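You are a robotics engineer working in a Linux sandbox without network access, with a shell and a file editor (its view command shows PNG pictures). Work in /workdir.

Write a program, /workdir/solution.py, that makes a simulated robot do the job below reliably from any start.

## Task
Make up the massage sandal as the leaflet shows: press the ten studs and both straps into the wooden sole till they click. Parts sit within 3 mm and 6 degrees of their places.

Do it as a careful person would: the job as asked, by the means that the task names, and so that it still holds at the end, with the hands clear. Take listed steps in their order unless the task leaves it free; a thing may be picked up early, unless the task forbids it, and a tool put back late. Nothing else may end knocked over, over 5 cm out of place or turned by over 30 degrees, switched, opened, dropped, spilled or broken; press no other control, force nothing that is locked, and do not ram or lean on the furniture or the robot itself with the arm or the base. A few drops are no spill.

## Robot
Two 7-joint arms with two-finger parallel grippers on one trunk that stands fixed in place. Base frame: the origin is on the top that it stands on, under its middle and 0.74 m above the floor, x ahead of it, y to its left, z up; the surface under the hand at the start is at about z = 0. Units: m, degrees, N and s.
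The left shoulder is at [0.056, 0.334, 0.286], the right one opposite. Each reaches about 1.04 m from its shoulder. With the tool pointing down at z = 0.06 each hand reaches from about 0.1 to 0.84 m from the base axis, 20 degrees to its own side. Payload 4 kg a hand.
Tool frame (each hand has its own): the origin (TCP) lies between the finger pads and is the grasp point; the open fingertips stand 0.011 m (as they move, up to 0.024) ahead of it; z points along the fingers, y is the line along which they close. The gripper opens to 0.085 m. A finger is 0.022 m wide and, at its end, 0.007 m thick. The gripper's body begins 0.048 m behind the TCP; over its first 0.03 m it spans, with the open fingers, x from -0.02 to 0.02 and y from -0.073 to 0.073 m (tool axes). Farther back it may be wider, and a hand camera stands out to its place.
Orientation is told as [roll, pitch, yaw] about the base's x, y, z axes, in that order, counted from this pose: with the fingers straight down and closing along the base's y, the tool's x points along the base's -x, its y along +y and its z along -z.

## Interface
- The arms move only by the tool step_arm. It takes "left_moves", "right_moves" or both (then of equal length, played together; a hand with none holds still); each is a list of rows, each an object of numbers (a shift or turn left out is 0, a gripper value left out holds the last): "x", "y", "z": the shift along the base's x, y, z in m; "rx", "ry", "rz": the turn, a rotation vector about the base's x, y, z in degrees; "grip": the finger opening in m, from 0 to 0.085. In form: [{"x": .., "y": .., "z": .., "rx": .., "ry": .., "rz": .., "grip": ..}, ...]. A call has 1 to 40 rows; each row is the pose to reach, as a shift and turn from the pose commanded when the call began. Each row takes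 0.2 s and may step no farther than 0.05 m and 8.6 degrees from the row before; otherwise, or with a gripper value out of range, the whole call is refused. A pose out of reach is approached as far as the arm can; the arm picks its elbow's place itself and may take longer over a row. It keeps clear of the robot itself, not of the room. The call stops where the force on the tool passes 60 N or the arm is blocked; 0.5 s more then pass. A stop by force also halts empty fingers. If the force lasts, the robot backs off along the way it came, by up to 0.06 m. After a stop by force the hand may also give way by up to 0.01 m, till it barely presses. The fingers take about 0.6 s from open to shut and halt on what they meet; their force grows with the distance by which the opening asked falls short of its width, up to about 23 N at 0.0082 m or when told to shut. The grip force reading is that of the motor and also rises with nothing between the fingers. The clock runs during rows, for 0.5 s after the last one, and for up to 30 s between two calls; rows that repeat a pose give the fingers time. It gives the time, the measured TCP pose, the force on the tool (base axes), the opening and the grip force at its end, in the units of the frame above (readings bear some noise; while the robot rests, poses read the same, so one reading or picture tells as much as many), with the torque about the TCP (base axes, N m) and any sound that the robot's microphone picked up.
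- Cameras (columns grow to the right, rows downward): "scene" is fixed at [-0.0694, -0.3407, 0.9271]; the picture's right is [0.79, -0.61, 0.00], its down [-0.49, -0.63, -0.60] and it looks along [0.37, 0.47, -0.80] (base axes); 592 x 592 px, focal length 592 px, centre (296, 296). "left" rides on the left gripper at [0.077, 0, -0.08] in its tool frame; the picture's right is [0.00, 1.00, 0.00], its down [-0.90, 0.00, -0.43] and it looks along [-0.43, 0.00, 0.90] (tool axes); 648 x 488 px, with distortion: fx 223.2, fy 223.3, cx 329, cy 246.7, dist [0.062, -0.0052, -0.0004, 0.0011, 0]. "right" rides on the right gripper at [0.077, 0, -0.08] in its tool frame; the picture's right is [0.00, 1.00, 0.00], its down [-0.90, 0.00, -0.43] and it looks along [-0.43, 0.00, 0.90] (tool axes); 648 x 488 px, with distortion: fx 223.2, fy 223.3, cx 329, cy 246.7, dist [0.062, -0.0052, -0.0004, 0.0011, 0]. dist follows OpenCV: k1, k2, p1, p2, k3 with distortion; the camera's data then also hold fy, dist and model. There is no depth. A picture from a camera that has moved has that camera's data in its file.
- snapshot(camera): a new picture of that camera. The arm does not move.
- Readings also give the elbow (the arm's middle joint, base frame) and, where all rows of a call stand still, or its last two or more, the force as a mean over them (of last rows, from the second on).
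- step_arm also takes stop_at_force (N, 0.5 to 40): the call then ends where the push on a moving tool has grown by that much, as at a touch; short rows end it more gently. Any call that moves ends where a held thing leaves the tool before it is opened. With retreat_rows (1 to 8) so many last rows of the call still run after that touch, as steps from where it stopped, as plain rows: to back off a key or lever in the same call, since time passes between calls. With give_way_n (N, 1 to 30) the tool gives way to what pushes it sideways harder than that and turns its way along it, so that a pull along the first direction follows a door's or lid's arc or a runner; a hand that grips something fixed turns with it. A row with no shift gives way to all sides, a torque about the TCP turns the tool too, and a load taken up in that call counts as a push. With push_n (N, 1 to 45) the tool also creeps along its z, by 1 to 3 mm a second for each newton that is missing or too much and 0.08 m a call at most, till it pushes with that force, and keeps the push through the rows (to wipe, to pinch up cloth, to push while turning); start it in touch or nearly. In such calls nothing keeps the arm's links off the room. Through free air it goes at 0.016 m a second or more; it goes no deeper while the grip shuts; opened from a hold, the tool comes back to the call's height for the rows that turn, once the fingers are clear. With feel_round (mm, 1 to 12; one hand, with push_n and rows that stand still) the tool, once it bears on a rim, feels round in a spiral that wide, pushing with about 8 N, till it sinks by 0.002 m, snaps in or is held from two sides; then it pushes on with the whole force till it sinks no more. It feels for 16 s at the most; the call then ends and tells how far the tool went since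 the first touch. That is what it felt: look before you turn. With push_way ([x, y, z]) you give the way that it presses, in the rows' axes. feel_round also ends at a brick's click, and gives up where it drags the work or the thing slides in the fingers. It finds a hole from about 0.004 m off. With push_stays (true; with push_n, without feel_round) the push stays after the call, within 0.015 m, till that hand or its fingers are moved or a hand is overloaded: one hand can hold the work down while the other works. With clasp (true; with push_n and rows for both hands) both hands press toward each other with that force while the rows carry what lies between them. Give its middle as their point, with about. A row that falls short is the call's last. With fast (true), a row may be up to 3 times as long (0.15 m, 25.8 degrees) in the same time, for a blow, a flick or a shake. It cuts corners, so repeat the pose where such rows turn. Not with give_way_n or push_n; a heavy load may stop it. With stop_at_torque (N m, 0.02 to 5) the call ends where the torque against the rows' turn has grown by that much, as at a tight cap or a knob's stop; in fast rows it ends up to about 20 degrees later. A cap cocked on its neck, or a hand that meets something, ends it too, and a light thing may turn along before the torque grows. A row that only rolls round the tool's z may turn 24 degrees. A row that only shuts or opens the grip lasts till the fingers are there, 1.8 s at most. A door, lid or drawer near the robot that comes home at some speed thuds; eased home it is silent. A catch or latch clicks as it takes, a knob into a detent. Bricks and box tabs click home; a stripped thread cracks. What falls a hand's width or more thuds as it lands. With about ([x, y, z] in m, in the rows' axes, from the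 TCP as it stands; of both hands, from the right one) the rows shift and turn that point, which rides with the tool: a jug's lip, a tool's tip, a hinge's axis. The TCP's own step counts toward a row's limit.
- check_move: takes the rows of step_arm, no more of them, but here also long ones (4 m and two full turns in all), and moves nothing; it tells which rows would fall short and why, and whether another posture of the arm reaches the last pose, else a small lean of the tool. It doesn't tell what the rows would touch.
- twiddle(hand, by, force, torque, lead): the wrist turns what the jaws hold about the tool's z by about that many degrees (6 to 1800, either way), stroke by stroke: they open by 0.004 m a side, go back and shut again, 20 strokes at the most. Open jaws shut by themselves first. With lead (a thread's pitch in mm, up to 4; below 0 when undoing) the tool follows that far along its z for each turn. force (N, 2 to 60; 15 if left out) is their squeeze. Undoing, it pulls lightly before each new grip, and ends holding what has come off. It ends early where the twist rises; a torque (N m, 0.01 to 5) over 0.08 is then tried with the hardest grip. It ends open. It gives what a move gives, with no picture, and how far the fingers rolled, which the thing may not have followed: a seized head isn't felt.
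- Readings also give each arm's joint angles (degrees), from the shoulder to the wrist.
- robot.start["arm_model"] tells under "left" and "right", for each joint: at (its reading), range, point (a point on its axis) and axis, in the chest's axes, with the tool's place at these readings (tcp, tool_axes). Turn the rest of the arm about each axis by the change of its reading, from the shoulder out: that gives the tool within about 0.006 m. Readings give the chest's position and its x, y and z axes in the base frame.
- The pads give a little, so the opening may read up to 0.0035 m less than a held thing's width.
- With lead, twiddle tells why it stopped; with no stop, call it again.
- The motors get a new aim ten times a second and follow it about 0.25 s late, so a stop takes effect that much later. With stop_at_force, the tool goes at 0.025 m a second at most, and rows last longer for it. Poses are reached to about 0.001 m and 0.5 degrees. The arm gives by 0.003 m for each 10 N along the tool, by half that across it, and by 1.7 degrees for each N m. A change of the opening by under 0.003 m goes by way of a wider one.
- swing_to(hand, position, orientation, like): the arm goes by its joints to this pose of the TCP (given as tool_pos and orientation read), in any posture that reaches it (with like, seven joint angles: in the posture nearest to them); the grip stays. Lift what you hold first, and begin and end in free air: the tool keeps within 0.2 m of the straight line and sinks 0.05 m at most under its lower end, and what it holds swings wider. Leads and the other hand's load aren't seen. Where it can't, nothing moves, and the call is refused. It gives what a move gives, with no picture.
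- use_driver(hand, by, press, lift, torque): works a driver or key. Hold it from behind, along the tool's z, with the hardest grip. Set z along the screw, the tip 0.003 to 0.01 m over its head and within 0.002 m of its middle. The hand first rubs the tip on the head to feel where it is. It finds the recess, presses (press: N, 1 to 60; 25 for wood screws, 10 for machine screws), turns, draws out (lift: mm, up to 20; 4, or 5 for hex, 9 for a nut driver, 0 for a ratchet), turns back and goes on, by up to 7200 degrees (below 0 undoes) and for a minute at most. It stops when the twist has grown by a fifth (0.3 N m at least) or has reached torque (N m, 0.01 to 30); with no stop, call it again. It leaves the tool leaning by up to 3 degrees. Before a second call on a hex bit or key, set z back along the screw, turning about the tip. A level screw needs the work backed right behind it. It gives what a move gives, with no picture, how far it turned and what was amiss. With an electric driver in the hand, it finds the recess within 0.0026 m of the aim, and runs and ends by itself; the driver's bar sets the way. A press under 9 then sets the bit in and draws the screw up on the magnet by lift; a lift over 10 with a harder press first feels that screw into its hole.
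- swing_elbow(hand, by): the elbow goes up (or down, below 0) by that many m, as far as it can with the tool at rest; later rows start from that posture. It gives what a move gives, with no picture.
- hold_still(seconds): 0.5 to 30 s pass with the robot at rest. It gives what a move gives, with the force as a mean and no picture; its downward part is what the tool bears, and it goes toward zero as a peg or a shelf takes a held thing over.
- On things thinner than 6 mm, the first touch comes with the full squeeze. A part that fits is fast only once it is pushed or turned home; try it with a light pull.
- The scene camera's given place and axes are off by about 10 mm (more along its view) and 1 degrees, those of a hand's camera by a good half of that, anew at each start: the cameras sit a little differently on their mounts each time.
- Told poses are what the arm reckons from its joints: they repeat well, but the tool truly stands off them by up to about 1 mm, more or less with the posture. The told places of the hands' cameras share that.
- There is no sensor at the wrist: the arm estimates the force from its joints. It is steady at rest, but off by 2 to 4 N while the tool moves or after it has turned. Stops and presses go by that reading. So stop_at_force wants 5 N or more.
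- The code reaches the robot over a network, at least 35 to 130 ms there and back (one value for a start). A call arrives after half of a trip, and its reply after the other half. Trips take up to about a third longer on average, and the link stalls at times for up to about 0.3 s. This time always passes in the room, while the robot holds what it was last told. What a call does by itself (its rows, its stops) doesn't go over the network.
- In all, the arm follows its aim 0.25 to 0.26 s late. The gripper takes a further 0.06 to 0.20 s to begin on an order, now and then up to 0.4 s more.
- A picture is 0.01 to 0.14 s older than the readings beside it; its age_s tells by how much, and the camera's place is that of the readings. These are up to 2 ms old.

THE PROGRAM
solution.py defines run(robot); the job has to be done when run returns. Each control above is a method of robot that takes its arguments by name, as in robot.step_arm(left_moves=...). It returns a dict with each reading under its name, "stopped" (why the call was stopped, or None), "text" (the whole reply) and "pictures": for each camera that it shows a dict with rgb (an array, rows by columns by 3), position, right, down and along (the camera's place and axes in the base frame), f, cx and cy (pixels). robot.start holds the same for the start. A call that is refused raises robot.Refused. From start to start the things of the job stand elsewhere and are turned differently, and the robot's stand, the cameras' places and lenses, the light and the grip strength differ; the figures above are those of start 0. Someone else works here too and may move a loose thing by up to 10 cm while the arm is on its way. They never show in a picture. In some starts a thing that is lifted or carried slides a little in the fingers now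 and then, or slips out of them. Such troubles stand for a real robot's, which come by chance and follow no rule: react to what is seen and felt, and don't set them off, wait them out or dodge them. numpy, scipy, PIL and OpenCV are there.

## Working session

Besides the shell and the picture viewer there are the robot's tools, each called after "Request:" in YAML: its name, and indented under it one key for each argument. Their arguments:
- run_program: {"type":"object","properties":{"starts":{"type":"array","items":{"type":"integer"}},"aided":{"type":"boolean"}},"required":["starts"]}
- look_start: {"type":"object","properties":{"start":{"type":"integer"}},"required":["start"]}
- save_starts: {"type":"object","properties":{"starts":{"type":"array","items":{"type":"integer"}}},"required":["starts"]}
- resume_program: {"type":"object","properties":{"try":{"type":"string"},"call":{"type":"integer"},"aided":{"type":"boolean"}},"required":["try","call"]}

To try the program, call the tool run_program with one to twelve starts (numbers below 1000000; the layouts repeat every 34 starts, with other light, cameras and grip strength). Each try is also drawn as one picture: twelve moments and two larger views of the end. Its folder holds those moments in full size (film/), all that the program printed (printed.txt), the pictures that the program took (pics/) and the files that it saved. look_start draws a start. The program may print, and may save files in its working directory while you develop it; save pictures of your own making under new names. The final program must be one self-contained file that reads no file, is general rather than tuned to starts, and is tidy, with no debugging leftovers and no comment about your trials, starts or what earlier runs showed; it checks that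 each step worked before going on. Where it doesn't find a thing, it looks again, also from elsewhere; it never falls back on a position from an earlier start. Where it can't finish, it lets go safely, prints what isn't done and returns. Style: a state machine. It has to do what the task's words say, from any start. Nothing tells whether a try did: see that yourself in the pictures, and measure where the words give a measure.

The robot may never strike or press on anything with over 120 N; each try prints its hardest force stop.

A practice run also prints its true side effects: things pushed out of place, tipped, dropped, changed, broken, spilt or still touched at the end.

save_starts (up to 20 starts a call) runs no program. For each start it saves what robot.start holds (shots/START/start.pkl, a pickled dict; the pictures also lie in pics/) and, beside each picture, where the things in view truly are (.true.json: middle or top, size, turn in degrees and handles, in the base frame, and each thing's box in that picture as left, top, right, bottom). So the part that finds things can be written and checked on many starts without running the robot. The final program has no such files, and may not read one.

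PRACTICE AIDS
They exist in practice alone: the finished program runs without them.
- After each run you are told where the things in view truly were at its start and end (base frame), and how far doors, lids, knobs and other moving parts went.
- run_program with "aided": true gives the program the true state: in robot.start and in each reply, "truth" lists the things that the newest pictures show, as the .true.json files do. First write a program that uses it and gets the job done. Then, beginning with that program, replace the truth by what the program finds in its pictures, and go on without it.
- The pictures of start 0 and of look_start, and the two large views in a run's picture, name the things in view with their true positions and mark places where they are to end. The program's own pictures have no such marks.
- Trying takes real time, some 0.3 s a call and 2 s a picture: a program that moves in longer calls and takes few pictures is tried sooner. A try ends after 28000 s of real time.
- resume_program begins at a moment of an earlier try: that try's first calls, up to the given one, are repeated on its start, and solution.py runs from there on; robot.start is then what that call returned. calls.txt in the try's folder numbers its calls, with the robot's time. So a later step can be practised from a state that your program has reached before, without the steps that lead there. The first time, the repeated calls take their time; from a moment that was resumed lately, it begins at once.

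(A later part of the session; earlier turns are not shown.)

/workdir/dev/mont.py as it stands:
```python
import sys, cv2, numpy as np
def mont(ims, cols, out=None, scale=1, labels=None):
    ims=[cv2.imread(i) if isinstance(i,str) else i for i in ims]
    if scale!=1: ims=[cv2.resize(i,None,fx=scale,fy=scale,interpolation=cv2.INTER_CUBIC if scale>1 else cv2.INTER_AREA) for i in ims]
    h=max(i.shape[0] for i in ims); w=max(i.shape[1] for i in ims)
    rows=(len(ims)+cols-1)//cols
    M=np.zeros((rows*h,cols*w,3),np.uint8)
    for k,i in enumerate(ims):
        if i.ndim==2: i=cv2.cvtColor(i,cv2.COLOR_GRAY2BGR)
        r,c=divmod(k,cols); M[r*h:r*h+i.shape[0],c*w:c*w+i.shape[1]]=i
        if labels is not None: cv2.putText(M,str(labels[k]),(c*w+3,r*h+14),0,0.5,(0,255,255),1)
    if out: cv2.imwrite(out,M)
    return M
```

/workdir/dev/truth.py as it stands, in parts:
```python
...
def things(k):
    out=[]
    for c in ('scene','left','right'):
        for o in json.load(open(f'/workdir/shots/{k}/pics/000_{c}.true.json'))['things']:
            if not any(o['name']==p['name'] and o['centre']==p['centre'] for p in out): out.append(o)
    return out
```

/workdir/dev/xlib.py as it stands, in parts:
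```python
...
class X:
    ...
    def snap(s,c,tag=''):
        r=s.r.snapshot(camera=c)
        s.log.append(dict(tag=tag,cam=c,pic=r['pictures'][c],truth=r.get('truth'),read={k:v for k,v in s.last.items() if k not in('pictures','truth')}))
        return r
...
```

```bash
cd /workdir; ls -la --time-style=full-iso runs/005*/printed.txt; head -4 runs/005_start27/printed.txt; python3 - <<'E'
import sys; sys.path.insert(0,'dev')
from mont import *
import pickle
L=pickle.load(open('runs/005_start32/log.pkl','rb'))
mont([l['pic']['rgb'][:,:,::-1] for l in L if l['tag']=='survey'],4,'v/a.png',scale=0.75)
ims=[]
for k in (27,32,28):
    L=pickle.load(open(f'runs/005_start{k}/log.pkl','rb'))
    ims+=[l['pic']['rgb'][120:300,230:420,::-1] for l in L if l['tag']=='strap']
mont([np.uint8(255*(i/255.)**0.7) for i in ims],6,'v/b.png',scale=1.7)
E
```

```text
-rw-r--r-- 1 agent agent 4234 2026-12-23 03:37:09.753926634 +0000 runs/005_start27/printed.txt
-rw-r--r-- 1 agent agent 4222 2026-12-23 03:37:08.340455807 +0000 runs/005_start28/printed.txt
-rw-r--r-- 1 agent agent 4239 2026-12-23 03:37:08.099053284 +0000 runs/005_start32/printed.txt
left -> [0.4335 0.3285 0.36  ] t 0.8 [0.4333, 0.3287, 0.3605] [0.0, -0.3, 0.0] F [0.3, -1.4, -1.3] gap 0.0852 0.1 stop None 1.0s
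  like [-24.   -1.6   0.  103.9   0.   77.7 114. ]
left swing [0.33 0.45 0.33] t 5.7 [0.3306, 0.4497, 0.33] [0.2, -0.1, 89.7] stop None q [-34.5, -1.1, -10.3, 103.4, 0.0, 77.9, 114.6] 4.2s
right -> [ 0.4568 -0.0583  0.36  ] t 7.1 [0.4567, -0.0581, 0.3601] [0.0, -0.2, 0.0] F [0.6, -0.2, -0.4] gap 0.0852 0.1 stop None 1.3s
```

View /workdir/v/a.png

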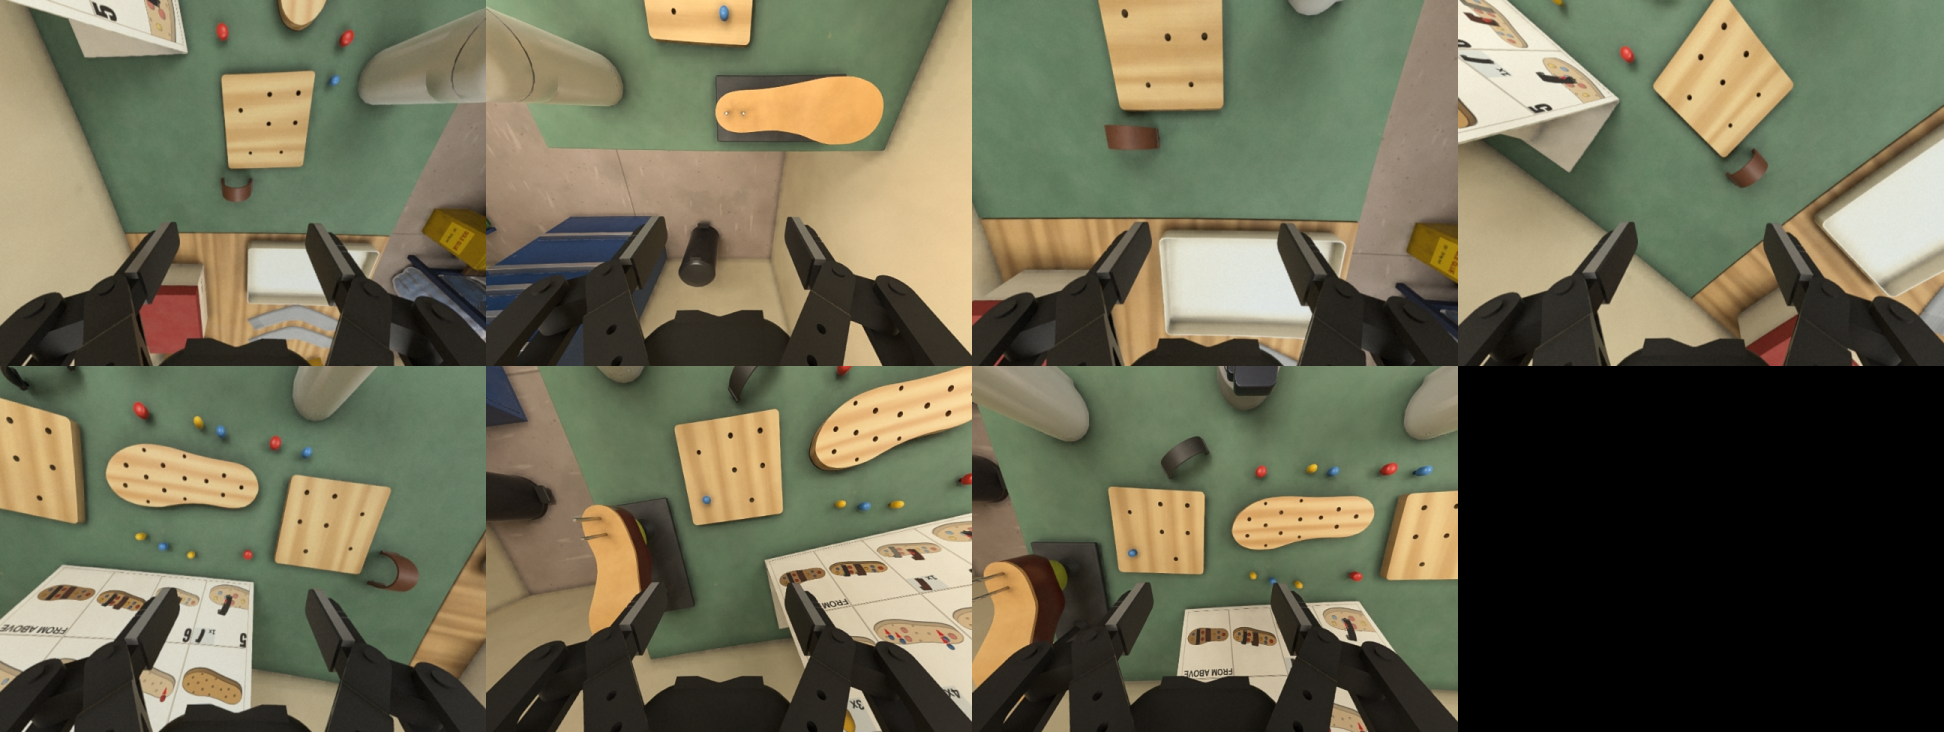

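View /workdir/v/b.png

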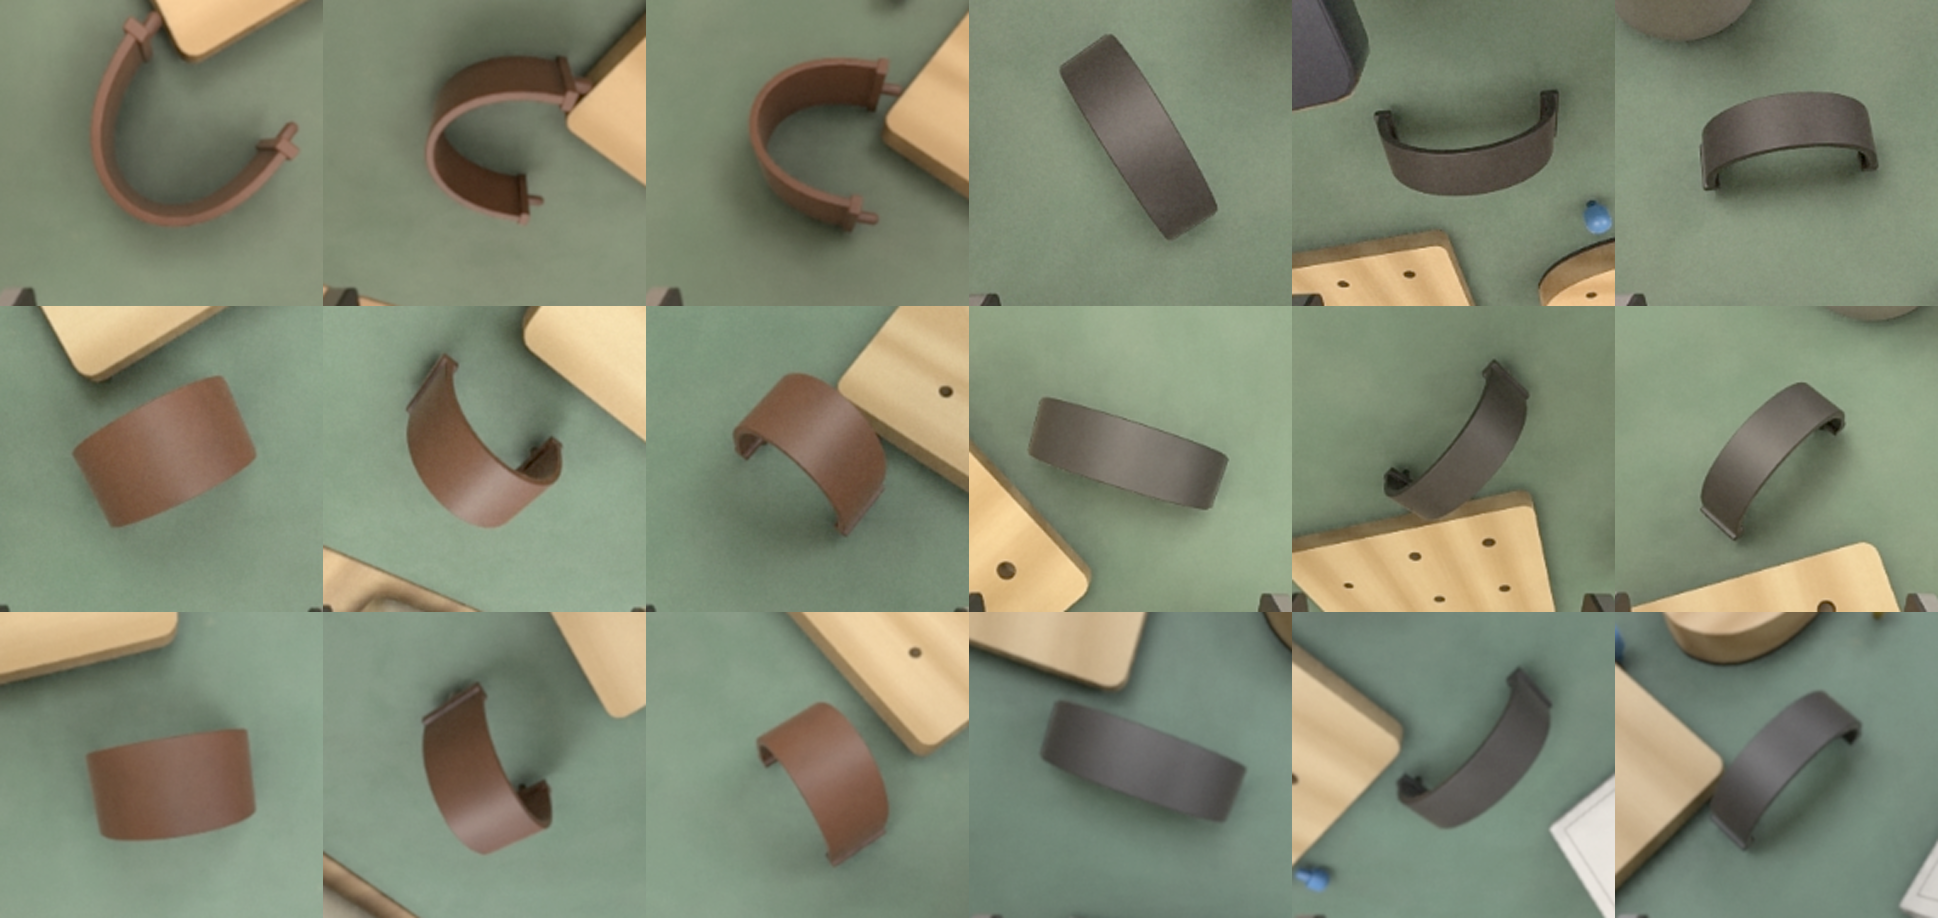

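```bash
cd /workdir; python3 -c "import matplotlib; print(matplotlib.__version__)"; cat > dev/col.py <<'E'
import sys; sys.path.insert(0,'dev')
from mont import *; from truth import *; from cam import *
import pickle, json
def matcol(rgb):
    f=cv2.blur(rgb,(5,5)).astype(np.float32)[::3,::3].reshape(-1,3)
    m=(f[:,1]>1.08*f[:,0])&(f[:,1]>1.02*f[:,2])&(f[:,1]>50)
    return np.median(f[m],0),m.mean()
S=700; plot=np.full((S,S*2,3),255,np.uint8); mats=[]
cols={'red':(0,0,255),'blue':(255,0,0),'yellow':(0,200,220),'brown':(30,60,140),'black':(0,0,0),'wooden':(120,170,255),'sandal':(200,200,200),'mat':(0,160,0)}
pts={k:[] for k in cols}
for k in range(34):
    s=pickle.load(open(f'shots/{k}/start.pkl','rb'))
    for c in ('left','right'):
        p=s['pictures'][c]; rgb=p['rgb']; m,fr=matcol(rgb); mats.append(np.r_[m,fr])
        f=cv2.GaussianBlur(rgb.astype(np.float32),(0,0),0.7)/m*[80,105,85]
        a=np.log((f[...,0]+8)/(f[...,1]+8)); b=np.log((f[...,2]+8)/(f[...,1]+8)); l=np.log((f.max(2)+8)/113)
        F=np.dstack([a,b,l])
        for o in json.load(open(f'shots/{k}/pics/000_{c}.true.json'))['things']:
            if 'box' not in o or 'shoe' in o['name']: continue
            x0,y0,x1,y1=np.clip(o['box'],0,[647,487,647,487]); n=o['name'].split()[0]
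            if 'board' in o['name']: n='wooden'
            y1=min(y1,285)
            if y1<=y0: continue
            P=F[y0:y1,x0:x1].reshape(-1,3); C=np.clip(f[y0:y1,x0:x1].reshape(-1,3),0,255)
            i=np.random.permutation(len(P))[:400]; pts[n].append(np.c_[P[i],C[i]])
mats=np.array(mats); print(mats.min(0),np.median(mats,0),mats.max(0)); r=np.log(mats[:,[0,2]]/mats[:,[1]]); print(r.min(0),r.max(0))
P=np.vstack([np.vstack(v) for v in pts.values() if v]); np.random.shuffle(P)
for g in np.arange(-2,2.01,0.25):
    c=(150,)*3 if g%1==0 else (225,)*3
    x=int(230+g*280); 
    if 0<=x<S: cv2.line(plot,(x,0),(x,S),c); cv2.line(plot,(x+S,0),(x+S,S),c); cv2.putText(plot,str(g),(x,10),0,0.35,(0,0,0)); cv2.putText(plot,str(g),(x+S,10),0,0.35,(0,0,0))
    y=int(230-g*240); cv2.line(plot,(0,y),(2*S,y),c); cv2.putText(plot,str(g),(0,y),0,0.35,(0,0,0))
for a,b,l,R,G,B in P:
    cv2.circle(plot,(int(230+a*280),int(230-b*240)),1,(B,G,R),-1); cv2.circle(plot,(int(S+230+a*280),int(230-l*240)),1,(B,G,R),-1)
cv2.imwrite('v/a.png',plot)
E
python3 dev/col.py
```

```text
[72.         86.         64.          0.16896728] [ 90.5        107.          84.           0.31847875] [128.         154.         123.           0.43356623]
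[-0.27193372 -0.33647224] [-0.10848064 -0.15762894]Traceback (most recent call last):
  File "<string>", line 1, in <module>
    import matplotlib; print(matplotlib.__version__)
    ^^^^^^^^^^^^^^^^^
ModuleNotFoundError: No module named 'matplotlib'
```

View /workdir/v/a.png

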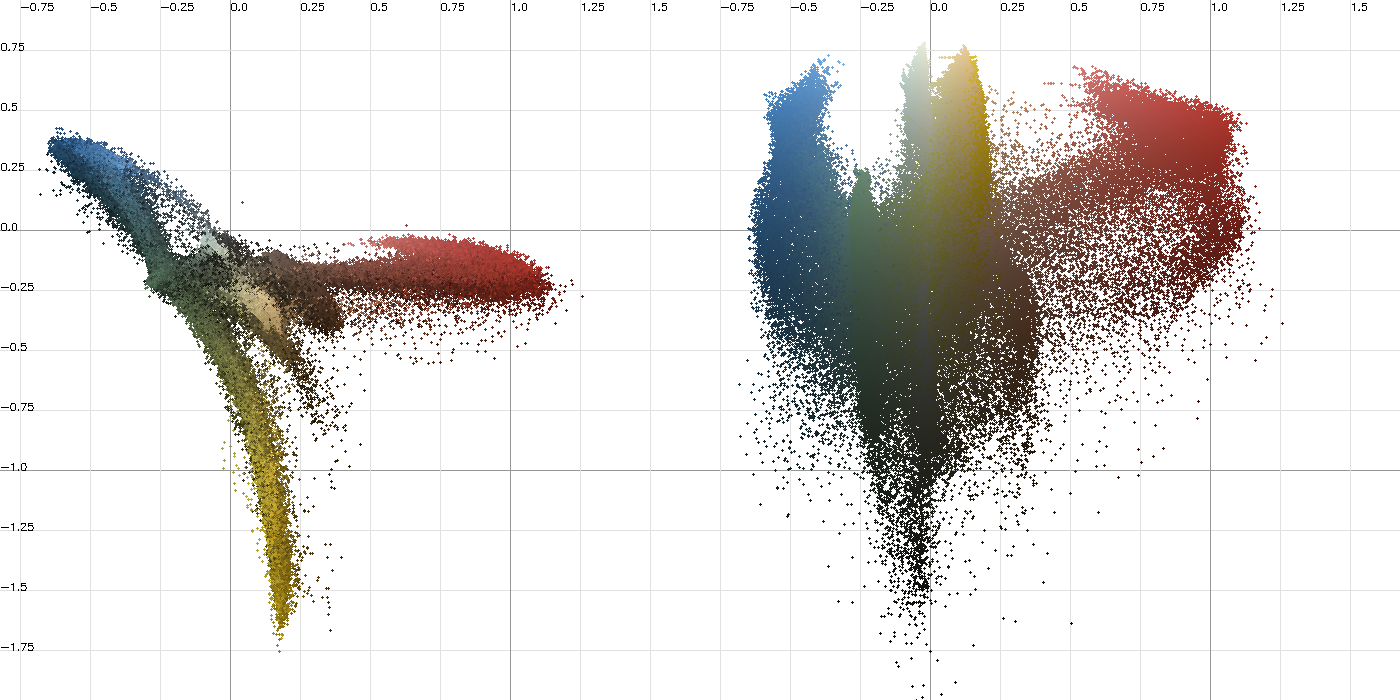

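```bash
cd /workdir; df -h . | tail -1; mkdir -p src; cat > src/a_head.py <<'E'
"""Makes up the massage sandal: ten studs and two straps are pressed into the wooden sole."""
import time

import cv2
import numpy as np
from scipy import ndimage
from scipy.optimize import least_squares
from scipy.spatial.transform import Rotation

MM = 0.001
UP = np.array([0.0, 0.0, 1.0])
FINGERS_DOWN = np.diag([-1.0, 1.0, -1.0])

SOLE_TOP = 28 * MM
LEAFLET_STEPS = [
    ("red", [(-106.3, -1.7)]), ("red", [(37.5, -21.5)]), ("red", [(37.3, 20.2)]),
    ("blue", [(-72.5, 15.6)]), ("blue", [(-72.2, -18.3)]), ("blue", [(68.3, 1.5)]), ("blue", [(101.3, -13.3)]),
    ("yellow", [(-40.4, -5.2)]), ("yellow", [(-0.5, -5.0)]), ("yellow", [(106.1, 20.7)]),
    ("black", [(68.6, -41.4), (68.1, 44.2)]), ("brown", [(-0.3, -40.8), (-0.7, 31.1)]),
]
HOLES = np.array([hole for _, holes in LEAFLET_STEPS for hole in holes]) * MM
HOLE_KINDS = np.array([kind for kind, holes in LEAFLET_STEPS for _ in holes])
E
cat > src/b_geom.py <<'E'


# ------------------------------------------------------------------------------------ geometry

def turn_x(degrees):
    c, s = np.cos(np.radians(degrees)), np.sin(np.radians(degrees))
    return np.array([[1.0, 0, 0], [0, c, -s], [0, s, c]])


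def turn_y(degrees):
    c, s = np.cos(np.radians(degrees)), np.sin(np.radians(degrees))
    return np.array([[c, 0, s], [0, 1.0, 0], [-s, 0, c]])


def turn_z(degrees):
    c, s = np.cos(np.radians(degrees)), np.sin(np.radians(degrees))
    return np.array([[c, -s, 0], [s, c, 0], [0, 0, 1.0]])


def wrap(degrees):
    return (degrees + 180) % 360 - 180


def heading(vector):
    return np.degrees(np.arctan2(vector[1], vector[0]))


def length(vectors):
    return np.sqrt(np.sum(np.square(vectors), axis=-1))


def angle_between(a, b):
    return np.degrees(np.arccos(np.clip(a @ b / length(a) / length(b), -1, 1)))


def at_height(points, z):
    points = np.reshape(points, (-1, 2))
    return np.c_[points, np.full(len(points), z)]


def grid(*axes):
    return np.stack(np.meshgrid(*axes, indexing="ij"), -1).reshape(-1, len(axes)).astype(float)


def ramp(values, zero, one):
    return np.clip((values - zero) / (one - zero), 0, 1)


class Pose:
    """A frame: its origin p and its axes, the columns of R."""

    def __init__(self, p=(0, 0, 0), R=np.eye(3)):
        self.p, self.R = np.array(p, float), np.array(R, float)

    def __matmul__(self, other):
        return Pose(self.p + self.R @ other.p, self.R @ other.R)

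    def inverse(self):
        return Pose(-self.R.T @ self.p, self.R.T)

    def apply(self, points):
        return np.asarray(points) @ self.R.T + self.p

    def local(self, points):
        return (np.asarray(points) - self.p) @ self.R

    def shifted(self, shift):
        return Pose(self.p + shift, self.R)

    def turn_to(self, other):
        """The rotation vector, in degrees about the base axes, that leads to the other pose."""
        return Rotation.from_matrix(other.R @ self.R.T).as_rotvec(degrees=True)

    def line_to(self, other, step=45 * MM, turn=8.0):
        """Evenly spaced poses on the straight way to the other pose."""
        shift, rotation = other.p - self.p, self.turn_to(other)
        count = int(max(1, np.ceil(length(shift) / step), np.ceil(length(rotation) / turn)))
        return [Pose(self.p + shift * t, Rotation.from_rotvec(rotation * t, degrees=True).as_matrix() @ self.R)
                for t in np.arange(1, count + 1) / count]


def flat_pose(x, y, yaw, z=0.0):
    return Pose((x, y, z), turn_z(yaw))
E
cat > dev/core0.py <<'E'

def tool(p,yaw=0,pitch=0,roll=0): return Pose(p,turn_z(yaw)@turn_y(pitch)@turn_x(roll)@FINGERS_DOWN)
import pickle
LOG=open('log.txt','w'); PICS=[]
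def log(*a): print(*a,file=LOG,flush=True)
class A:
    def __init__(s,robot,h):
        s.r=robot; s.h=h; s.last=robot.start; s.aim=s.pose; s.mount=Pose()
        m=robot.start['arm_model'][h]; P=np.array(m['point'])+robot.start['chest position']
        s.S=np.r_[P[0,:2],P[1,2]]; s.sg=-np.sign(m['axis'][0][2])
        s.L1=length(P[3]-P[1]); s.L2=length(P[5]-P[3]); s.L3=length(np.array(m['tcp'])-m['point'][5])
    @property
    def pose(s): return Pose(s.last[s.h+'_tool_pos'],Rotation.from_euler('xyz',s.last[s.h+'_orientation'],degrees=True).as_matrix()@FINGERS_DOWN)
    def fk(s,q):
        U=turn_z(-s.sg*q[0])@turn_y(q[1]); F=U@turn_y(q[3]); R=F@turn_z(s.sg*q[4])@turn_y(q[5])@turn_z(s.sg*q[6]+180)
        return Pose(s.S+s.L1*U[:,2]+s.L2*F[:,2]+s.L3*R[:,2],R)
    def ik(s,P):
        w=P.p-s.L3*P.R[:,2]-s.S; d=length(w)
        j4=np.degrees(np.arccos(np.clip((d*d-s.L1**2-s.L2**2)/(2*s.L1*s.L2),-1,1))); a=heading(w)
        j2=np.degrees(np.arccos(w[2]/d)-np.arctan2(s.L2*np.sin(np.radians(j4)),s.L1+s.L2*np.cos(np.radians(j4))))
        M=(turn_z(a)@turn_y(j2+j4)).T@P.R
        j5=heading(M[:,2]); j6=np.degrees(np.arccos(M[2,2]))
        if abs(j5)>120: j5=wrap(j5+180); j6=-j6
        N=(turn_z(j5)@turn_y(j6)).T@M
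        return np.array([-s.sg*a,j2,0,j4,s.sg*j5,j6,s.sg*wrap(heading(N[:,0])-180)])
    def follow(s,poses,grip=None,**k):
        rows=[dict(zip(['x','y','z','rx','ry','rz'],map(float,np.r_[P.p-s.aim.p,s.aim.turn_to(P)]))) for P in poses]
        if grip is not None: rows[0]['grip']=grip
        c=s.last['clock']; l=s.last=s.r.step_arm(**{s.h+'_moves':rows},**k); h=s.h
        s.aim=s.pose if l['stopped'] or 'out of reach' in l['text'] or 'push_n' in k else poses[-1]
        ex=[x[:110] for x in l['text'].split('\n') if not x.startswith(('left_','right_','chest','clock')) and 'joints allow' not in x]
        log(h[0],'%.1f'%(l['clock']-c),(poses[-1].p*1000).round(1),'err',((s.pose.p-poses[-1].p)*1000).round(1),poses[-1].turn_to(s.pose).round(1),'F',l[h+'_force'],'gap',l[h+'_finger_gap'],k or '',ex or '')
        return l
    def line(s,P,step=0.03,hold=0,**k): return s.follow(s.aim.line_to(P,step)+[P]*hold,**k)
    def grip(s,g): return s.follow([s.aim],grip=g)
    def go(s,P,grip=None):
        q0=s.ik(s.aim); q1=s.ik(P)
        for n in range(1,80):
            W=[s.aim]+[s.fk(q0+(q1-q0)*i/n) for i in range(1,n+1)]
            if all(length(a.p-b.p)<0.048 and length(a.turn_to(b))<8.3 for a,b in zip(W,W[1:])): break
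        W=W[1:]+[P]
        for i in range(0,len(W),20): s.follow(W[i:i+20],grip)
    def snap(s,tag='',cam=None):
        time.sleep(0.2); r=s.r.snapshot(camera=cam or s.h); p=r['pictures'][cam or s.h]; s.truth=r.get('truth')
        v=V(p,s if cam is None else None); PICS.append(dict(tag=tag,pic=p,cam=cam or s.h,read={k:x for k,x in s.last.items() if k not in ('pictures','truth')},truth=s.truth)); return v
class V:
    def __init__(s,p,arm):
        s.arm=arm; s.rgb=p['rgb']; s.told=Pose(p['position'],Rotation.from_matrix(np.array([p['right'],p['down'],p['along']]).T).as_matrix())
        s.K=np.array([[p['f'],0,p['cx']],[0,p.get('fy',p['f']),p['cy']],[0,0,1.]]); s.D=np.array(p.get('dist',np.zeros(5)),float)
    @property
    def cam(s): return s.told@s.arm.mount if s.arm else s.told
    def project(s,X): return cv2.projectPoints(s.cam.local(X).reshape(-1,1,3),np.zeros(3),np.zeros(3),s.K,s.D)[0].reshape(-1,2)
    def onz(s,uv,z):
        n=cv2.undistortPointsIter(np.array(uv,float).reshape(-1,1,2),s.K,s.D,None,None,(3,50,1e-9)).reshape(-1,2); c=s.cam
        d=np.c_[n,np.ones(len(n))]@c.R.T; return c.p+d*((z-c.p[2])/d[:,2])[:,None]
    def holes(s):
        r=cv2.GaussianBlur(s.rgb[...,0].astype(np.float32),(0,0),0.7); bg=cv2.medianBlur(s.rgb,31).astype(np.float32)
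        wood=(bg[...,0]>1.1*bg[...,1])&(bg[...,0]>1.35*bg[...,2])&(bg[...,0]>120); q=r/np.maximum(bg[...,0],1)
        n,lab,st,c=cv2.connectedComponentsWithStats((q<0.72).astype(np.uint8)); out=[]
        for i in range(1,n):
            if 4<st[i,4]<400:
                m=lab==i
                if wood[m].all(): out.append(ndimage.center_of_mass(np.clip((0.85-q)/0.35,0,1)*ndimage.binary_dilation(m))[::-1])
        return np.array(out).reshape(-1,2)
def match(v,sole,tol=0.014):
    uv=v.holes(); m=sole.local(v.onz(uv,SOLE_TOP))[:,:2]
    d=length(m[:,None]-HOLES[None]); ok=d.min(1)<tol
    m=m-np.median(m[ok]-HOLES[d.argmin(1)[ok]],0); d=length(m[:,None]-HOLES[None]); ok=d.min(1)<0.005
    return uv[ok],d.argmin(1)[ok]
def calib(a,sole):
    az=heading(sole.p-a.S); obs=[]
    for dy,pt,z in ((30,0,0.2),(130,0,0.13),(230,0,0.13),(80,25,0.11)):
        a.go(tool([*sole.p[:2],z],az+a.sg*dy,pt)); v=a.snap('cal'); obs.append((v,)+match(v,sole))
    def res(x):
        a.mount=Pose(x[:3],Rotation.from_rotvec(x[3:6]).as_matrix()); H=flat_pose(*x[6:]).apply(at_height(HOLES,SOLE_TOP))
        return np.concatenate([(v.project(H[k])-uv).ravel() for v,uv,k in obs])
    r=least_squares(res,np.r_[np.zeros(6),sole.p[:2],heading(sole.R[:,0])],x_scale='jac',loss='soft_l1',f_scale=0.5); res(r.x)
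    log('cal',a.h,r.x.round(5).tolist(),np.sqrt(np.mean(r.fun**2)),[len(o[2]) for o in obs]); PICS.append(dict(tag='mount',cam=a.h,x=r.x))
    return flat_pose(*r.x[6:])
def track(v,sole):
    uv,k=match(v,sole); P=v.onz(uv,SOLE_TOP)
    r=least_squares(lambda x:(flat_pose(*x).apply(at_height(HOLES[k],SOLE_TOP))-P).ravel()*1000,np.r_[sole.p[:2],heading(sole.R[:,0])],x_scale='jac',loss='soft_l1',f_scale=0.2)
    log('track',len(k),r.x.round(4)); return flat_pose(*r.x)
def setup(robot):
    L,R=A(robot,'left'),A(robot,'right')
    for a in (L,R):
        a.line(Pose([*a.aim.p[:2],0.34],a.aim.R)); a.home=tool([0.33,a.sg*0.45,0.33],a.sg*90)
        a.last=robot.swing_to(hand=a.h,position=list(a.home.p),orientation=[0,0,a.sg*90.],like=[float(v) for v in a.ik(a.home)]); a.aim=a.home
    o=[o for o in robot.start['truth'] if 'sole' in o['name']][0]
    return L,R,flat_pose(*o['centre'][:2],o['yaw'])
def tr(a,name): log('   truth',[(o['name'][:6],o['centre'],o['yaw'],o['tilt']) for o in a.truth if name in o['name'] or 'sole' in o['name']])
def run(robot):
    try: main(robot)
    finally: pickle.dump(PICS,open('log.pkl','wb'))
E
cat > dev/e4.py <<'E'
def main(robot):
    L,R,s0=setup(robot); T=robot.start['truth']
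    sl=calib(L,s0); L.go(L.home); sr=calib(R,s0); R.go(R.home)
    if s0.p[0]<0.3:
        # side pictures of the hand and of held parts
        def eye(tgt,d):
            Rm=turn_z(-90)@turn_y(-50)@turn_z(180)@FINGERS_DOWN@turn_y(0)
            Rm=turn_z(-90)@turn_y(-75)@turn_z(180)@FINGERS_DOWN
            return Pose(np.array(tgt)+[0,d,0]-Rm@[0.077,0,-0.08],Rm)
        show=np.array([0.3,-0.08,0.3])
        L.go(eye(show+[0,0,0.08],0.26))
        for yaw,g in ((0,0.085),(-90,0.085),(-90,0.045),(-90,0.02)):
            R.go(tool(show,yaw),grip=g); R.grip(g); L.last=R.last; L.snap('hand')
        L.line(eye(show+[0,0,-0.035],0.26))
        for n,p,zt in (('red',(0.154,0.037),0.016),('blue',(0.387,0.08),0.016),('yellow',(0.374,0.034),0.018)):
            R.go(tool([*p,0.14],-10),grip=0.032); R.line(tool([*p,zt+0.024],-10),0.02); R.grip(0); R.line(tool([*p,0.14],-10))
            R.go(tool(show,-90)); b=L.aim; L.line(eye(show+[0,0,-0.035],0.06)); L.snap(n); L.line(b)
            R.go(tool([*p,0.14],-10)); R.line(tool([*p,zt+0.024],-10),0.02); R.grip(0.032); R.line(tool([*p,0.14],-10)); R.snap(); tr(R,n)
        return
    a=R; sole=sr; o=[o for o in T if 'black' in o['name']][0]; p=o['centre'][:2]; H=0.055
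    def yawfor(y,p):
        az=heading(np.r_[p[:2],0]-a.S); return y if 20<(a.sg*(y-az))%360<200 else y+180
    y=yawfor(o['yaw']+90,p); zt=H-0.016+0.0235
    a.go(tool([*p,0.14],y),grip=0.045); a.snap('pre'); a.line(tool([*p,zt],y),0.02); a.grip(0); a.line(tool([*p,0.17],y)); a.snap('held')
    first=s0.p[1]>0.19
    for dx,dy,dyaw in (((0,0,0),) if first else ((1.5,-1.5,1.0),)):
        c=sole.apply([*HOLES[10:12].mean(0),0]); y=yawfor(heading(sole.apply(at_height(HOLES[11],0))[0]-sole.apply(at_height(HOLES[10],0))[0]),c)
        a.go(tool([*c[:2],0.17],y)); a.line(tool([*c[:2],zt+0.045],y)); sole=track(a.snap('over'),sole)
        c=sole.apply([*HOLES[10:12].mean(0),0])+np.r_[dx,dy,0]*MM; y=dyaw+yawfor(heading(sole.apply(at_height(HOLES[11],0))[0]-sole.apply(at_height(HOLES[10],0))[0]),c)
        a.line(tool([*c[:2],zt+0.031],y),0.007); a.snap('over')
        a.follow([a.aim]*3,push_n=15,feel_round=4); a.snap('in'); tr(a,'black')
        a.follow([a.aim]*4,push_n=20); a.snap('in'); tr(a,'black')
        b=a.aim; a.grip(0.045); a.snap('in'); tr(a,'black'); a.grip(0); a.line(b.shifted([0,0,0.008]),0.002); a.snap('in'); tr(a,'black'); a.line(b,0.002)
        a.line(b.shifted([0,0,-0.006]),0.002,hold=2); a.grip(0.045); a.line(b);  a.grip(0); a.line(b.shifted([0,0,0.008]),0.002); a.snap('in'); tr(a,'black'); a.line(b,0.002); a.grip(0.045)
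        a.line(b.shifted([0,0,0.06])); a.snap('after'); tr(a,'black')
E
cat src/a_head.py src/b_geom.py dev/core0.py dev/e4.py > solution.py
```

```text
/dev/vda        252G  1.7G   80G   3% /
```

Request:
run_program:
  starts: [27,32,28]
  aided: true

```text
start 27: the program ran to its end; ended at 102 s after 55 calls; force stops 0; side effects: none; picture: runs/006_start27/film.png
truly, at the start (base frame, m): wooden sole middle [0.329, 0.199, 0.014], turned -95.0 degrees; red massage stud middle [0.436, -0.029, 0.012], turned 138.0 degrees; blue massage stud middle [0.183, 0.431, 0.012], turned -168.0 degrees; blue massage stud middle [0.433, -0.21, 0.012], turned -8.0 degrees; yellow massage stud middle [0.434, 0.263, 0.014], turned 17.0 degrees; yellow massage stud middle [0.226, 0.179, 0.014], turned 107.0 degrees; red massage stud middle [0.463, 0.457, 0.012], turned -173.0 degrees; red massage stud middle [0.237, 0.24, 0.012], turned -122.0 degrees; blue massage stud middle [0.234, 0.105, 0.012], turned 62.0 degrees; yellow massage stud middle [0.405, 0.009, 0.014], turned 41.0 degrees; blue massage stud middle [0.434, 0.307, 0.012], turned 141.0 degrees; brown instep strap middle [0.447, 0.574, 0.018], turned 38.0 degrees; black toe strap middle [0.145, 0.036, 0.028], turned 174.0 degrees; sandal parts board middle [0.323, -0.095, 0.009], turned -90.0 degrees; sandal leaflet middle [0.615, 0.178, 0.133], turned -91.0 degrees; upturned shoe middle [0.478, -0.33, 0.08], turned -90.0 degrees
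truly, at the end (base frame, m): wooden sole middle [0.329, 0.198, 0.014], turned -95.0 degrees; red massage stud middle [0.436, -0.029, 0.012], turned 138.0 degrees; blue massage stud middle [0.183, 0.431, 0.012], turned -168.0 degrees; blue massage stud middle [0.433, -0.21, 0.012], turned -8.0 degrees; yellow massage stud middle [0.434, 0.263, 0.014], turned 17.0 degrees; yellow massage stud middle [0.226, 0.179, 0.014], turned 107.0 degrees; red massage stud middle [0.463, 0.457, 0.012], turned -173.0 degrees; red massage stud middle [0.237, 0.24, 0.012], turned -122.0 degrees; blue massage stud middle [0.234, 0.105, 0.012], turned 62.0 degrees; yellow massage stud middle [0.405, 0.009, 0.014], turned 41.0 degrees; blue massage stud middle [0.434, 0.307, 0.012], turned 141.0 degrees; brown instep strap middle [0.447, 0.574, 0.018], turned 38.0 degrees; black toe strap middle [0.325, 0.13, 0.046], turned -95.0 degrees; sandal parts board middle [0.323, -0.095, 0.009], turned -90.0 degrees; sandal leaflet middle [0.615, 0.178, 0.133], turned -91.0 degrees; sandal parts board middle [0.328, 0.463, 0.009], turned -96.0 degrees

start 32: the program ran to its end; ended at 132 s after 75 calls; force stops 0; side effects: none; picture: runs/006_start32/film.png
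truly, at the start (base frame, m): wooden sole middle [0.249, 0.12, 0.014], turned -85.0 degrees; red massage stud middle [0.154, 0.037, 0.012], turned -78.0 degrees; blue massage stud middle [0.16, 0.333, 0.012], turned 150.0 degrees; blue massage stud middle [0.318, -0.232, 0.02], turned -13.0 degrees; yellow massage stud middle [0.395, 0.14, 0.014], turned -167.0 degrees; yellow massage stud middle [0.15, 0.133, 0.014], turned 147.0 degrees; red massage stud middle [0.155, 0.273, 0.012], turned -157.0 degrees; red massage stud middle [0.372, 0.262, 0.012], turned 63.0 degrees; blue massage stud middle [0.156, 0.173, 0.012], turned 21.0 degrees; yellow massage stud middle [0.374, 0.034, 0.014], turned -169.0 degrees; blue massage stud middle [0.387, 0.08, 0.012], turned -41.0 degrees; brown instep strap middle [0.353, 0.559, 0.035], turned 90.0 degrees; black toe strap middle [0.133, -0.111, 0.028], turned 30.0 degrees; upturned shoe middle [0.428, -0.38, 0.08], turned -90.0 degrees; sandal parts board middle [0.277, -0.173, 0.009], turned -92.0 degrees; sandal leaflet middle [0.552, 0.087, 0.133], turned -86.0 degrees
truly, at the end (base frame, m): wooden sole middle [0.249, 0.12, 0.014], turned -85.0 degrees; red massage stud middle [0.091, 0.097, 0.009], turned -94.0 degrees; blue massage stud middle [0.16, 0.333, 0.012], turned 150.0 degrees; blue massage stud middle [0.318, -0.232, 0.02], turned -13.0 degrees; yellow massage stud middle [0.395, 0.14, 0.014], turned -167.0 degrees; yellow massage stud middle [0.15, 0.133, 0.014], turned 147.0 degrees; red massage stud middle [0.155, 0.273, 0.012], turned -157.0 degrees; red massage stud middle [0.372, 0.262, 0.012], turned 63.0 degrees; blue massage stud middle [0.156, 0.173, 0.012], turned 21.0 degrees; yellow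 massage stud middle [0.379, 0.046, 0.007], turned 157.0 degrees; blue massage stud middle [0.39, 0.108, 0.012], turned 24.0 degrees; brown instep strap middle [0.353, 0.559, 0.035], turned 90.0 degrees; black toe strap middle [0.133, -0.111, 0.028], turned 30.0 degrees; sandal leaflet middle [0.552, 0.087, 0.133], turned -86.0 degrees; sandal parts board middle [0.277, -0.173, 0.009], turned -92.0 degrees; sandal parts board middle [0.286, 0.415, 0.009], turned -88.0 degrees

start 28: the program ran to its end; ended at 94 s after 54 calls; force stops 0; side effects: none; picture: runs/006_start28/film.png
truly, at the start (base frame, m): wooden sole middle [0.324, 0.178, 0.014], turned -90.0 degrees; red massage stud middle [0.23, -0.199, 0.012], turned 83.0 degrees; blue massage stud middle [0.218, 0.066, 0.012], turned -55.0 degrees; blue massage stud middle [0.305, 0.009, 0.012], turned 94.0 degrees; yellow massage stud middle [0.405, 0.144, 0.014], turned -147.0 degrees; yellow massage stud middle [0.222, 0.227, 0.014], turned 151.0 degrees; red massage stud middle [0.445, 0.203, 0.012], turned -153.0 degrees; red massage stud middle [0.223, 0.289, 0.012], turned 31.0 degrees; blue massage stud middle [0.435, -0.151, 0.008], turned -83.0 degrees; yellow massage stud middle [0.182, 0.028, 0.014], turned -161.0 degrees; blue massage stud middle [0.157, 0.451, 0.012], turned -79.0 degrees; brown instep strap middle [0.245, 0.619, 0.035], turned -89.0 degrees; black toe strap middle [0.44, 0.019, 0.028], turned 178.0 degrees; sandal parts board middle [0.323, -0.095, 0.009], turned -90.0 degrees; upturned shoe middle [0.478, -0.33, 0.08], turned -90.0 degrees; sandal leaflet middle [0.597, 0.228, 0.133], turned -82.0 degrees
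truly, at the end (base frame, m): wooden sole middle [0.324, 0.178, 0.014], turned -90.0 degrees; red massage stud middle [0.23, -0.199, 0.012], turned 83.0 degrees; blue massage stud middle [0.218, 0.066, 0.012], turned -55.0 degrees; blue massage stud middle [0.305, 0.009, 0.012], turned 94.0 degrees; yellow massage stud middle [0.405, 0.144, 0.014], turned -147.0 degrees; yellow massage stud middle [0.222, 0.227, 0.014], turned 151.0 degrees; red massage stud middle [0.445, 0.203, 0.012], turned -153.0 degrees; red massage stud middle [0.223, 0.289, 0.012], turned 31.0 degrees; blue massage stud middle [0.435, -0.151, 0.008], turned -83.0 degrees; yellow massage stud middle [0.182, 0.028, 0.014], turned -161.0 degrees; blue massage stud middle [0.157, 0.451, 0.012], turned -79.0 degrees; brown instep strap middle [0.245, 0.619, 0.035], turned -89.0 degrees; black toe strap middle [0.325, 0.109, 0.046], turned -91.0 degrees; sandal parts board middle [0.323, -0.095, 0.009], turned -90.0 degrees; sandal leaflet middle [0.597, 0.228, 0.133], turned -82.0 degrees; sandal parts board middle [0.329, 0.466, 0.009], turned -85.0 degrees
```

```bash
cd /workdir; for k in 27 28; do grep ^cal runs/006_start$k/log.txt; awk '/^track/{f=1} f' runs/006_start$k/log.txt | cut -c1-330 | sed "s/'wooden', //; s/'black ', //" | head -$((k==27?22:6)); done;  grep -n -E "stopped|heard|reach" runs/006_start32/log.txt | cut -c1-350; python3 - <<'E'
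import sys; sys.path.insert(0,'dev')
from mont import *
import pickle
L=pickle.load(open('runs/006_start32/log.pkl','rb'))
g=lambda i:np.uint8(255*(i/255.)**0.7)
mont([g(l['pic']['rgb'][60:400,200:460,::-1]) for l in L if l['tag'] in('hand','red','blue','yellow')],4,'v/a.png',scale=1.5)
E
```

```text
cal left [-0.00356, 0.00448, 0.0022, 0.01281, -0.00195, 0.00747, 0.33005, 0.19816, -94.862] 0.12378894964279534 [14, 14, 14, 14]
cal right [-0.0041, 0.00184, 0.00385, 0.00116, 0.00702, 0.00754, 0.33013, 0.19885, -94.85309] 0.22006278270670743 [14, 14, 14, 11]
track 10 [  0.3301   0.1991 -94.8565]
r 1.8 [325.7 130.9  93.5] err [-0.1  0.1 -0.2] [0.  0.1 0.1] F [-0.1, -0.5, 0.8] gap 0.0256  
r 8.5 [325.7 130.9  93.5] err [  1.1  -1.  -13.3] [-0.1  0.1 -0.2] F [0.7, -0.3, 1.0] gap 0.0256 {'push_n': 15, 'feel_round': 4} ['the right tool went since the first touch: [0.0011, -0.0015, -0.01]', 'heard: snap', 'stopped in row 3 (right hand): it sank and bears again, or is held from two sides; the commanded pose is now t']
   truth [([0.329, 0.199, 0.014], -95.0, 0), ([0.325, 0.13, 0.046], -95.0, 0)]
r 1.8 [326.8 129.9  80.2] err [-0.1  0.1  0. ] [0. 0. 0.] F [-1.9, -6.9, 20.7] gap 0.0256 {'push_n': 20} 
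   truth [([0.329, 0.199, 0.014], -95.0, 0), ([0.325, 0.13, 0.046], -95.0, 0)]
r 1.8 [326.7 130.   80.2] err [ 0.  -0.2  0. ] [-0.   0.  -0.1] F [1.3, 0.0, -0.5] gap 0.0449  
   truth [([0.329, 0.199, 0.014], -95.0, 0), ([0.325, 0.13, 0.046], -95.0, 0)]
r 1.5 [326.7 130.   80.2] err [-0.1 -0.3 -0.1] [-0.   0.  -0.1] F [1.2, 0.0, -0.5] gap 0.0256  
r 1.7 [326.7 130.   88.2] err [-0.1 -0.2 -8.1] [-0.   0.  -0.1] F [0.2, -1.9, 4.7] gap 0.0256  
   truth [([0.329, 0.199, 0.014], -95.0, 0), ([0.325, 0.13, 0.046], -95.0, 0)]
r 2.0 [326.7 130.   80.2] err [-0.1 -0.2 -0.1] [-0.  -0.1 -0.1] F [-1.6, -6.8, 19.3] gap 0.026  
r 1.8 [326.7 130.   74.2] err [-0.1 -0.1  5.7] [ 0.2 -0.4  0. ] F [-3.1, -11.0, 30.3] gap 0.0256  
r 2.2 [326.7 130.   74.2] err [-0.8 -0.9  5.8] [ 0.2 -0.5  0. ] F [0.9, -0.4, -1.5] gap 0.0449  
r 0.9 [326.7 130.   80.2] err [ -0.4   0.2 -11.1] [ 0.   0.1 -0. ] F [0.5, 1.1, -0.5] gap 0.0449  
r 1.2 [326.7 130.   80.2] err [ -0.5  -0.7 -10.8] [-0.1  0.   0. ] F [0.4, 0.1, -0.4] gap 0.0256  
r 1.8 [326.7 130.   88.2] err [ -0.3   0.  -11.2] [-0.5  0.   0. ] F [0.9, 2.0, -5.6] gap 0.0256  
   truth [([0.329, 0.198, 0.021], -95.0, 0), ([0.325, 0.13, 0.053], -95.0, 0)]
r 2.1 [326.7 130.   80.2] err [ -0.4  -0.5 -10.8] [ 0.   0.1 -0. ] F [0.7, 2.1, -3.6] gap 0.0256  
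r 1.2 [326.7 130.   80.2] err [  0.1   0.1 -10.8] [-0.1  0.2  0. ] F [-0.2, 1.5, -0.5] gap 0.0449  
r 1.1 [326.7 130.  140.2] err [  0.2  -0.1 -10.8] [ 0.   0.1 -0. ] F [0.9, 0.6, -1.7] gap 0.0449  
   truth [([0.329, 0.198, 0.014], -95.0, 0), ([0.325, 0.13, 0.046], -95.0, 0)]
cal left [-0.00209, -0.00818, -0.00299, 0.00756, 0.00098, 0.01288, 0.32484, 0.17719, -90.91486] 0.09376822195172203 [14, 14, 14, 14]
cal right [-0.00363, -0.0019, 0.00086, 0.00466, 0.005, 0.00076, 0.32355, 0.17774, -90.27819] 0.09347651972023907 [14, 14, 14, 11]
track 10 [  0.3235   0.1775 -90.2705]
r 1.6 [326.1 107.7  93.5] err [ 0.2 -0.1 -0.2] [-0.2 -0.1  0. ] F [0.1, -0.5, -0.1] gap 0.0255  
r 3.9 [326.1 107.7  93.5] err [ -0.4   1.2 -13. ] [-0.5 -0.1 -1.9] F [-0.5, 1.3, 1.5] gap 0.0255 {'push_n': 15, 'feel_round': 4} ['the right tool went since the first touch: [-0.0005, 0.0006, -0.0086]', 'heard: snap', 'stopped in row 3 (right hand): it sank and bears again, or is held from two sides; the commanded pose is now t'
   truth [([0.324, 0.178, 0.014], -90.0, 0), ([0.325, 0.109, 0.046], -91.0, 0)]
r 1.7 [325.7 108.9  80.5] err [0.  0.1 0. ] [-0.1  0.  -0. ] F [-3.5, -5.6, 21.8] gap 0.0255 {'push_n': 20} 
   truth [([0.324, 0.178, 0.014], -90.0, 0), ([0.325, 0.109, 0.046], -91.0, 0)]
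38:r 1.3 [387.  80.  40.] err [-19.5  12.8  58.5] [ 0.6 -1.9  5. ] F [-1.0, -0.7, -0.5] gap 0.0319  ['stops so far: 1', 'stopped in row 4 (left hand): the arm was blocked (hand on the other arm); the commanded pose is now the measu']
51:r 1.4 [374.  34.  42.] err [1.6 4.5 8.7] [ 0.7  0.1 -0.4] F [0.2, -0.3, -0.3] gap 0.0  ['stops so far: 1', 'stopped in row 1 (right hand): the held thing left the tool; the commanded pose is now the measured one']
```

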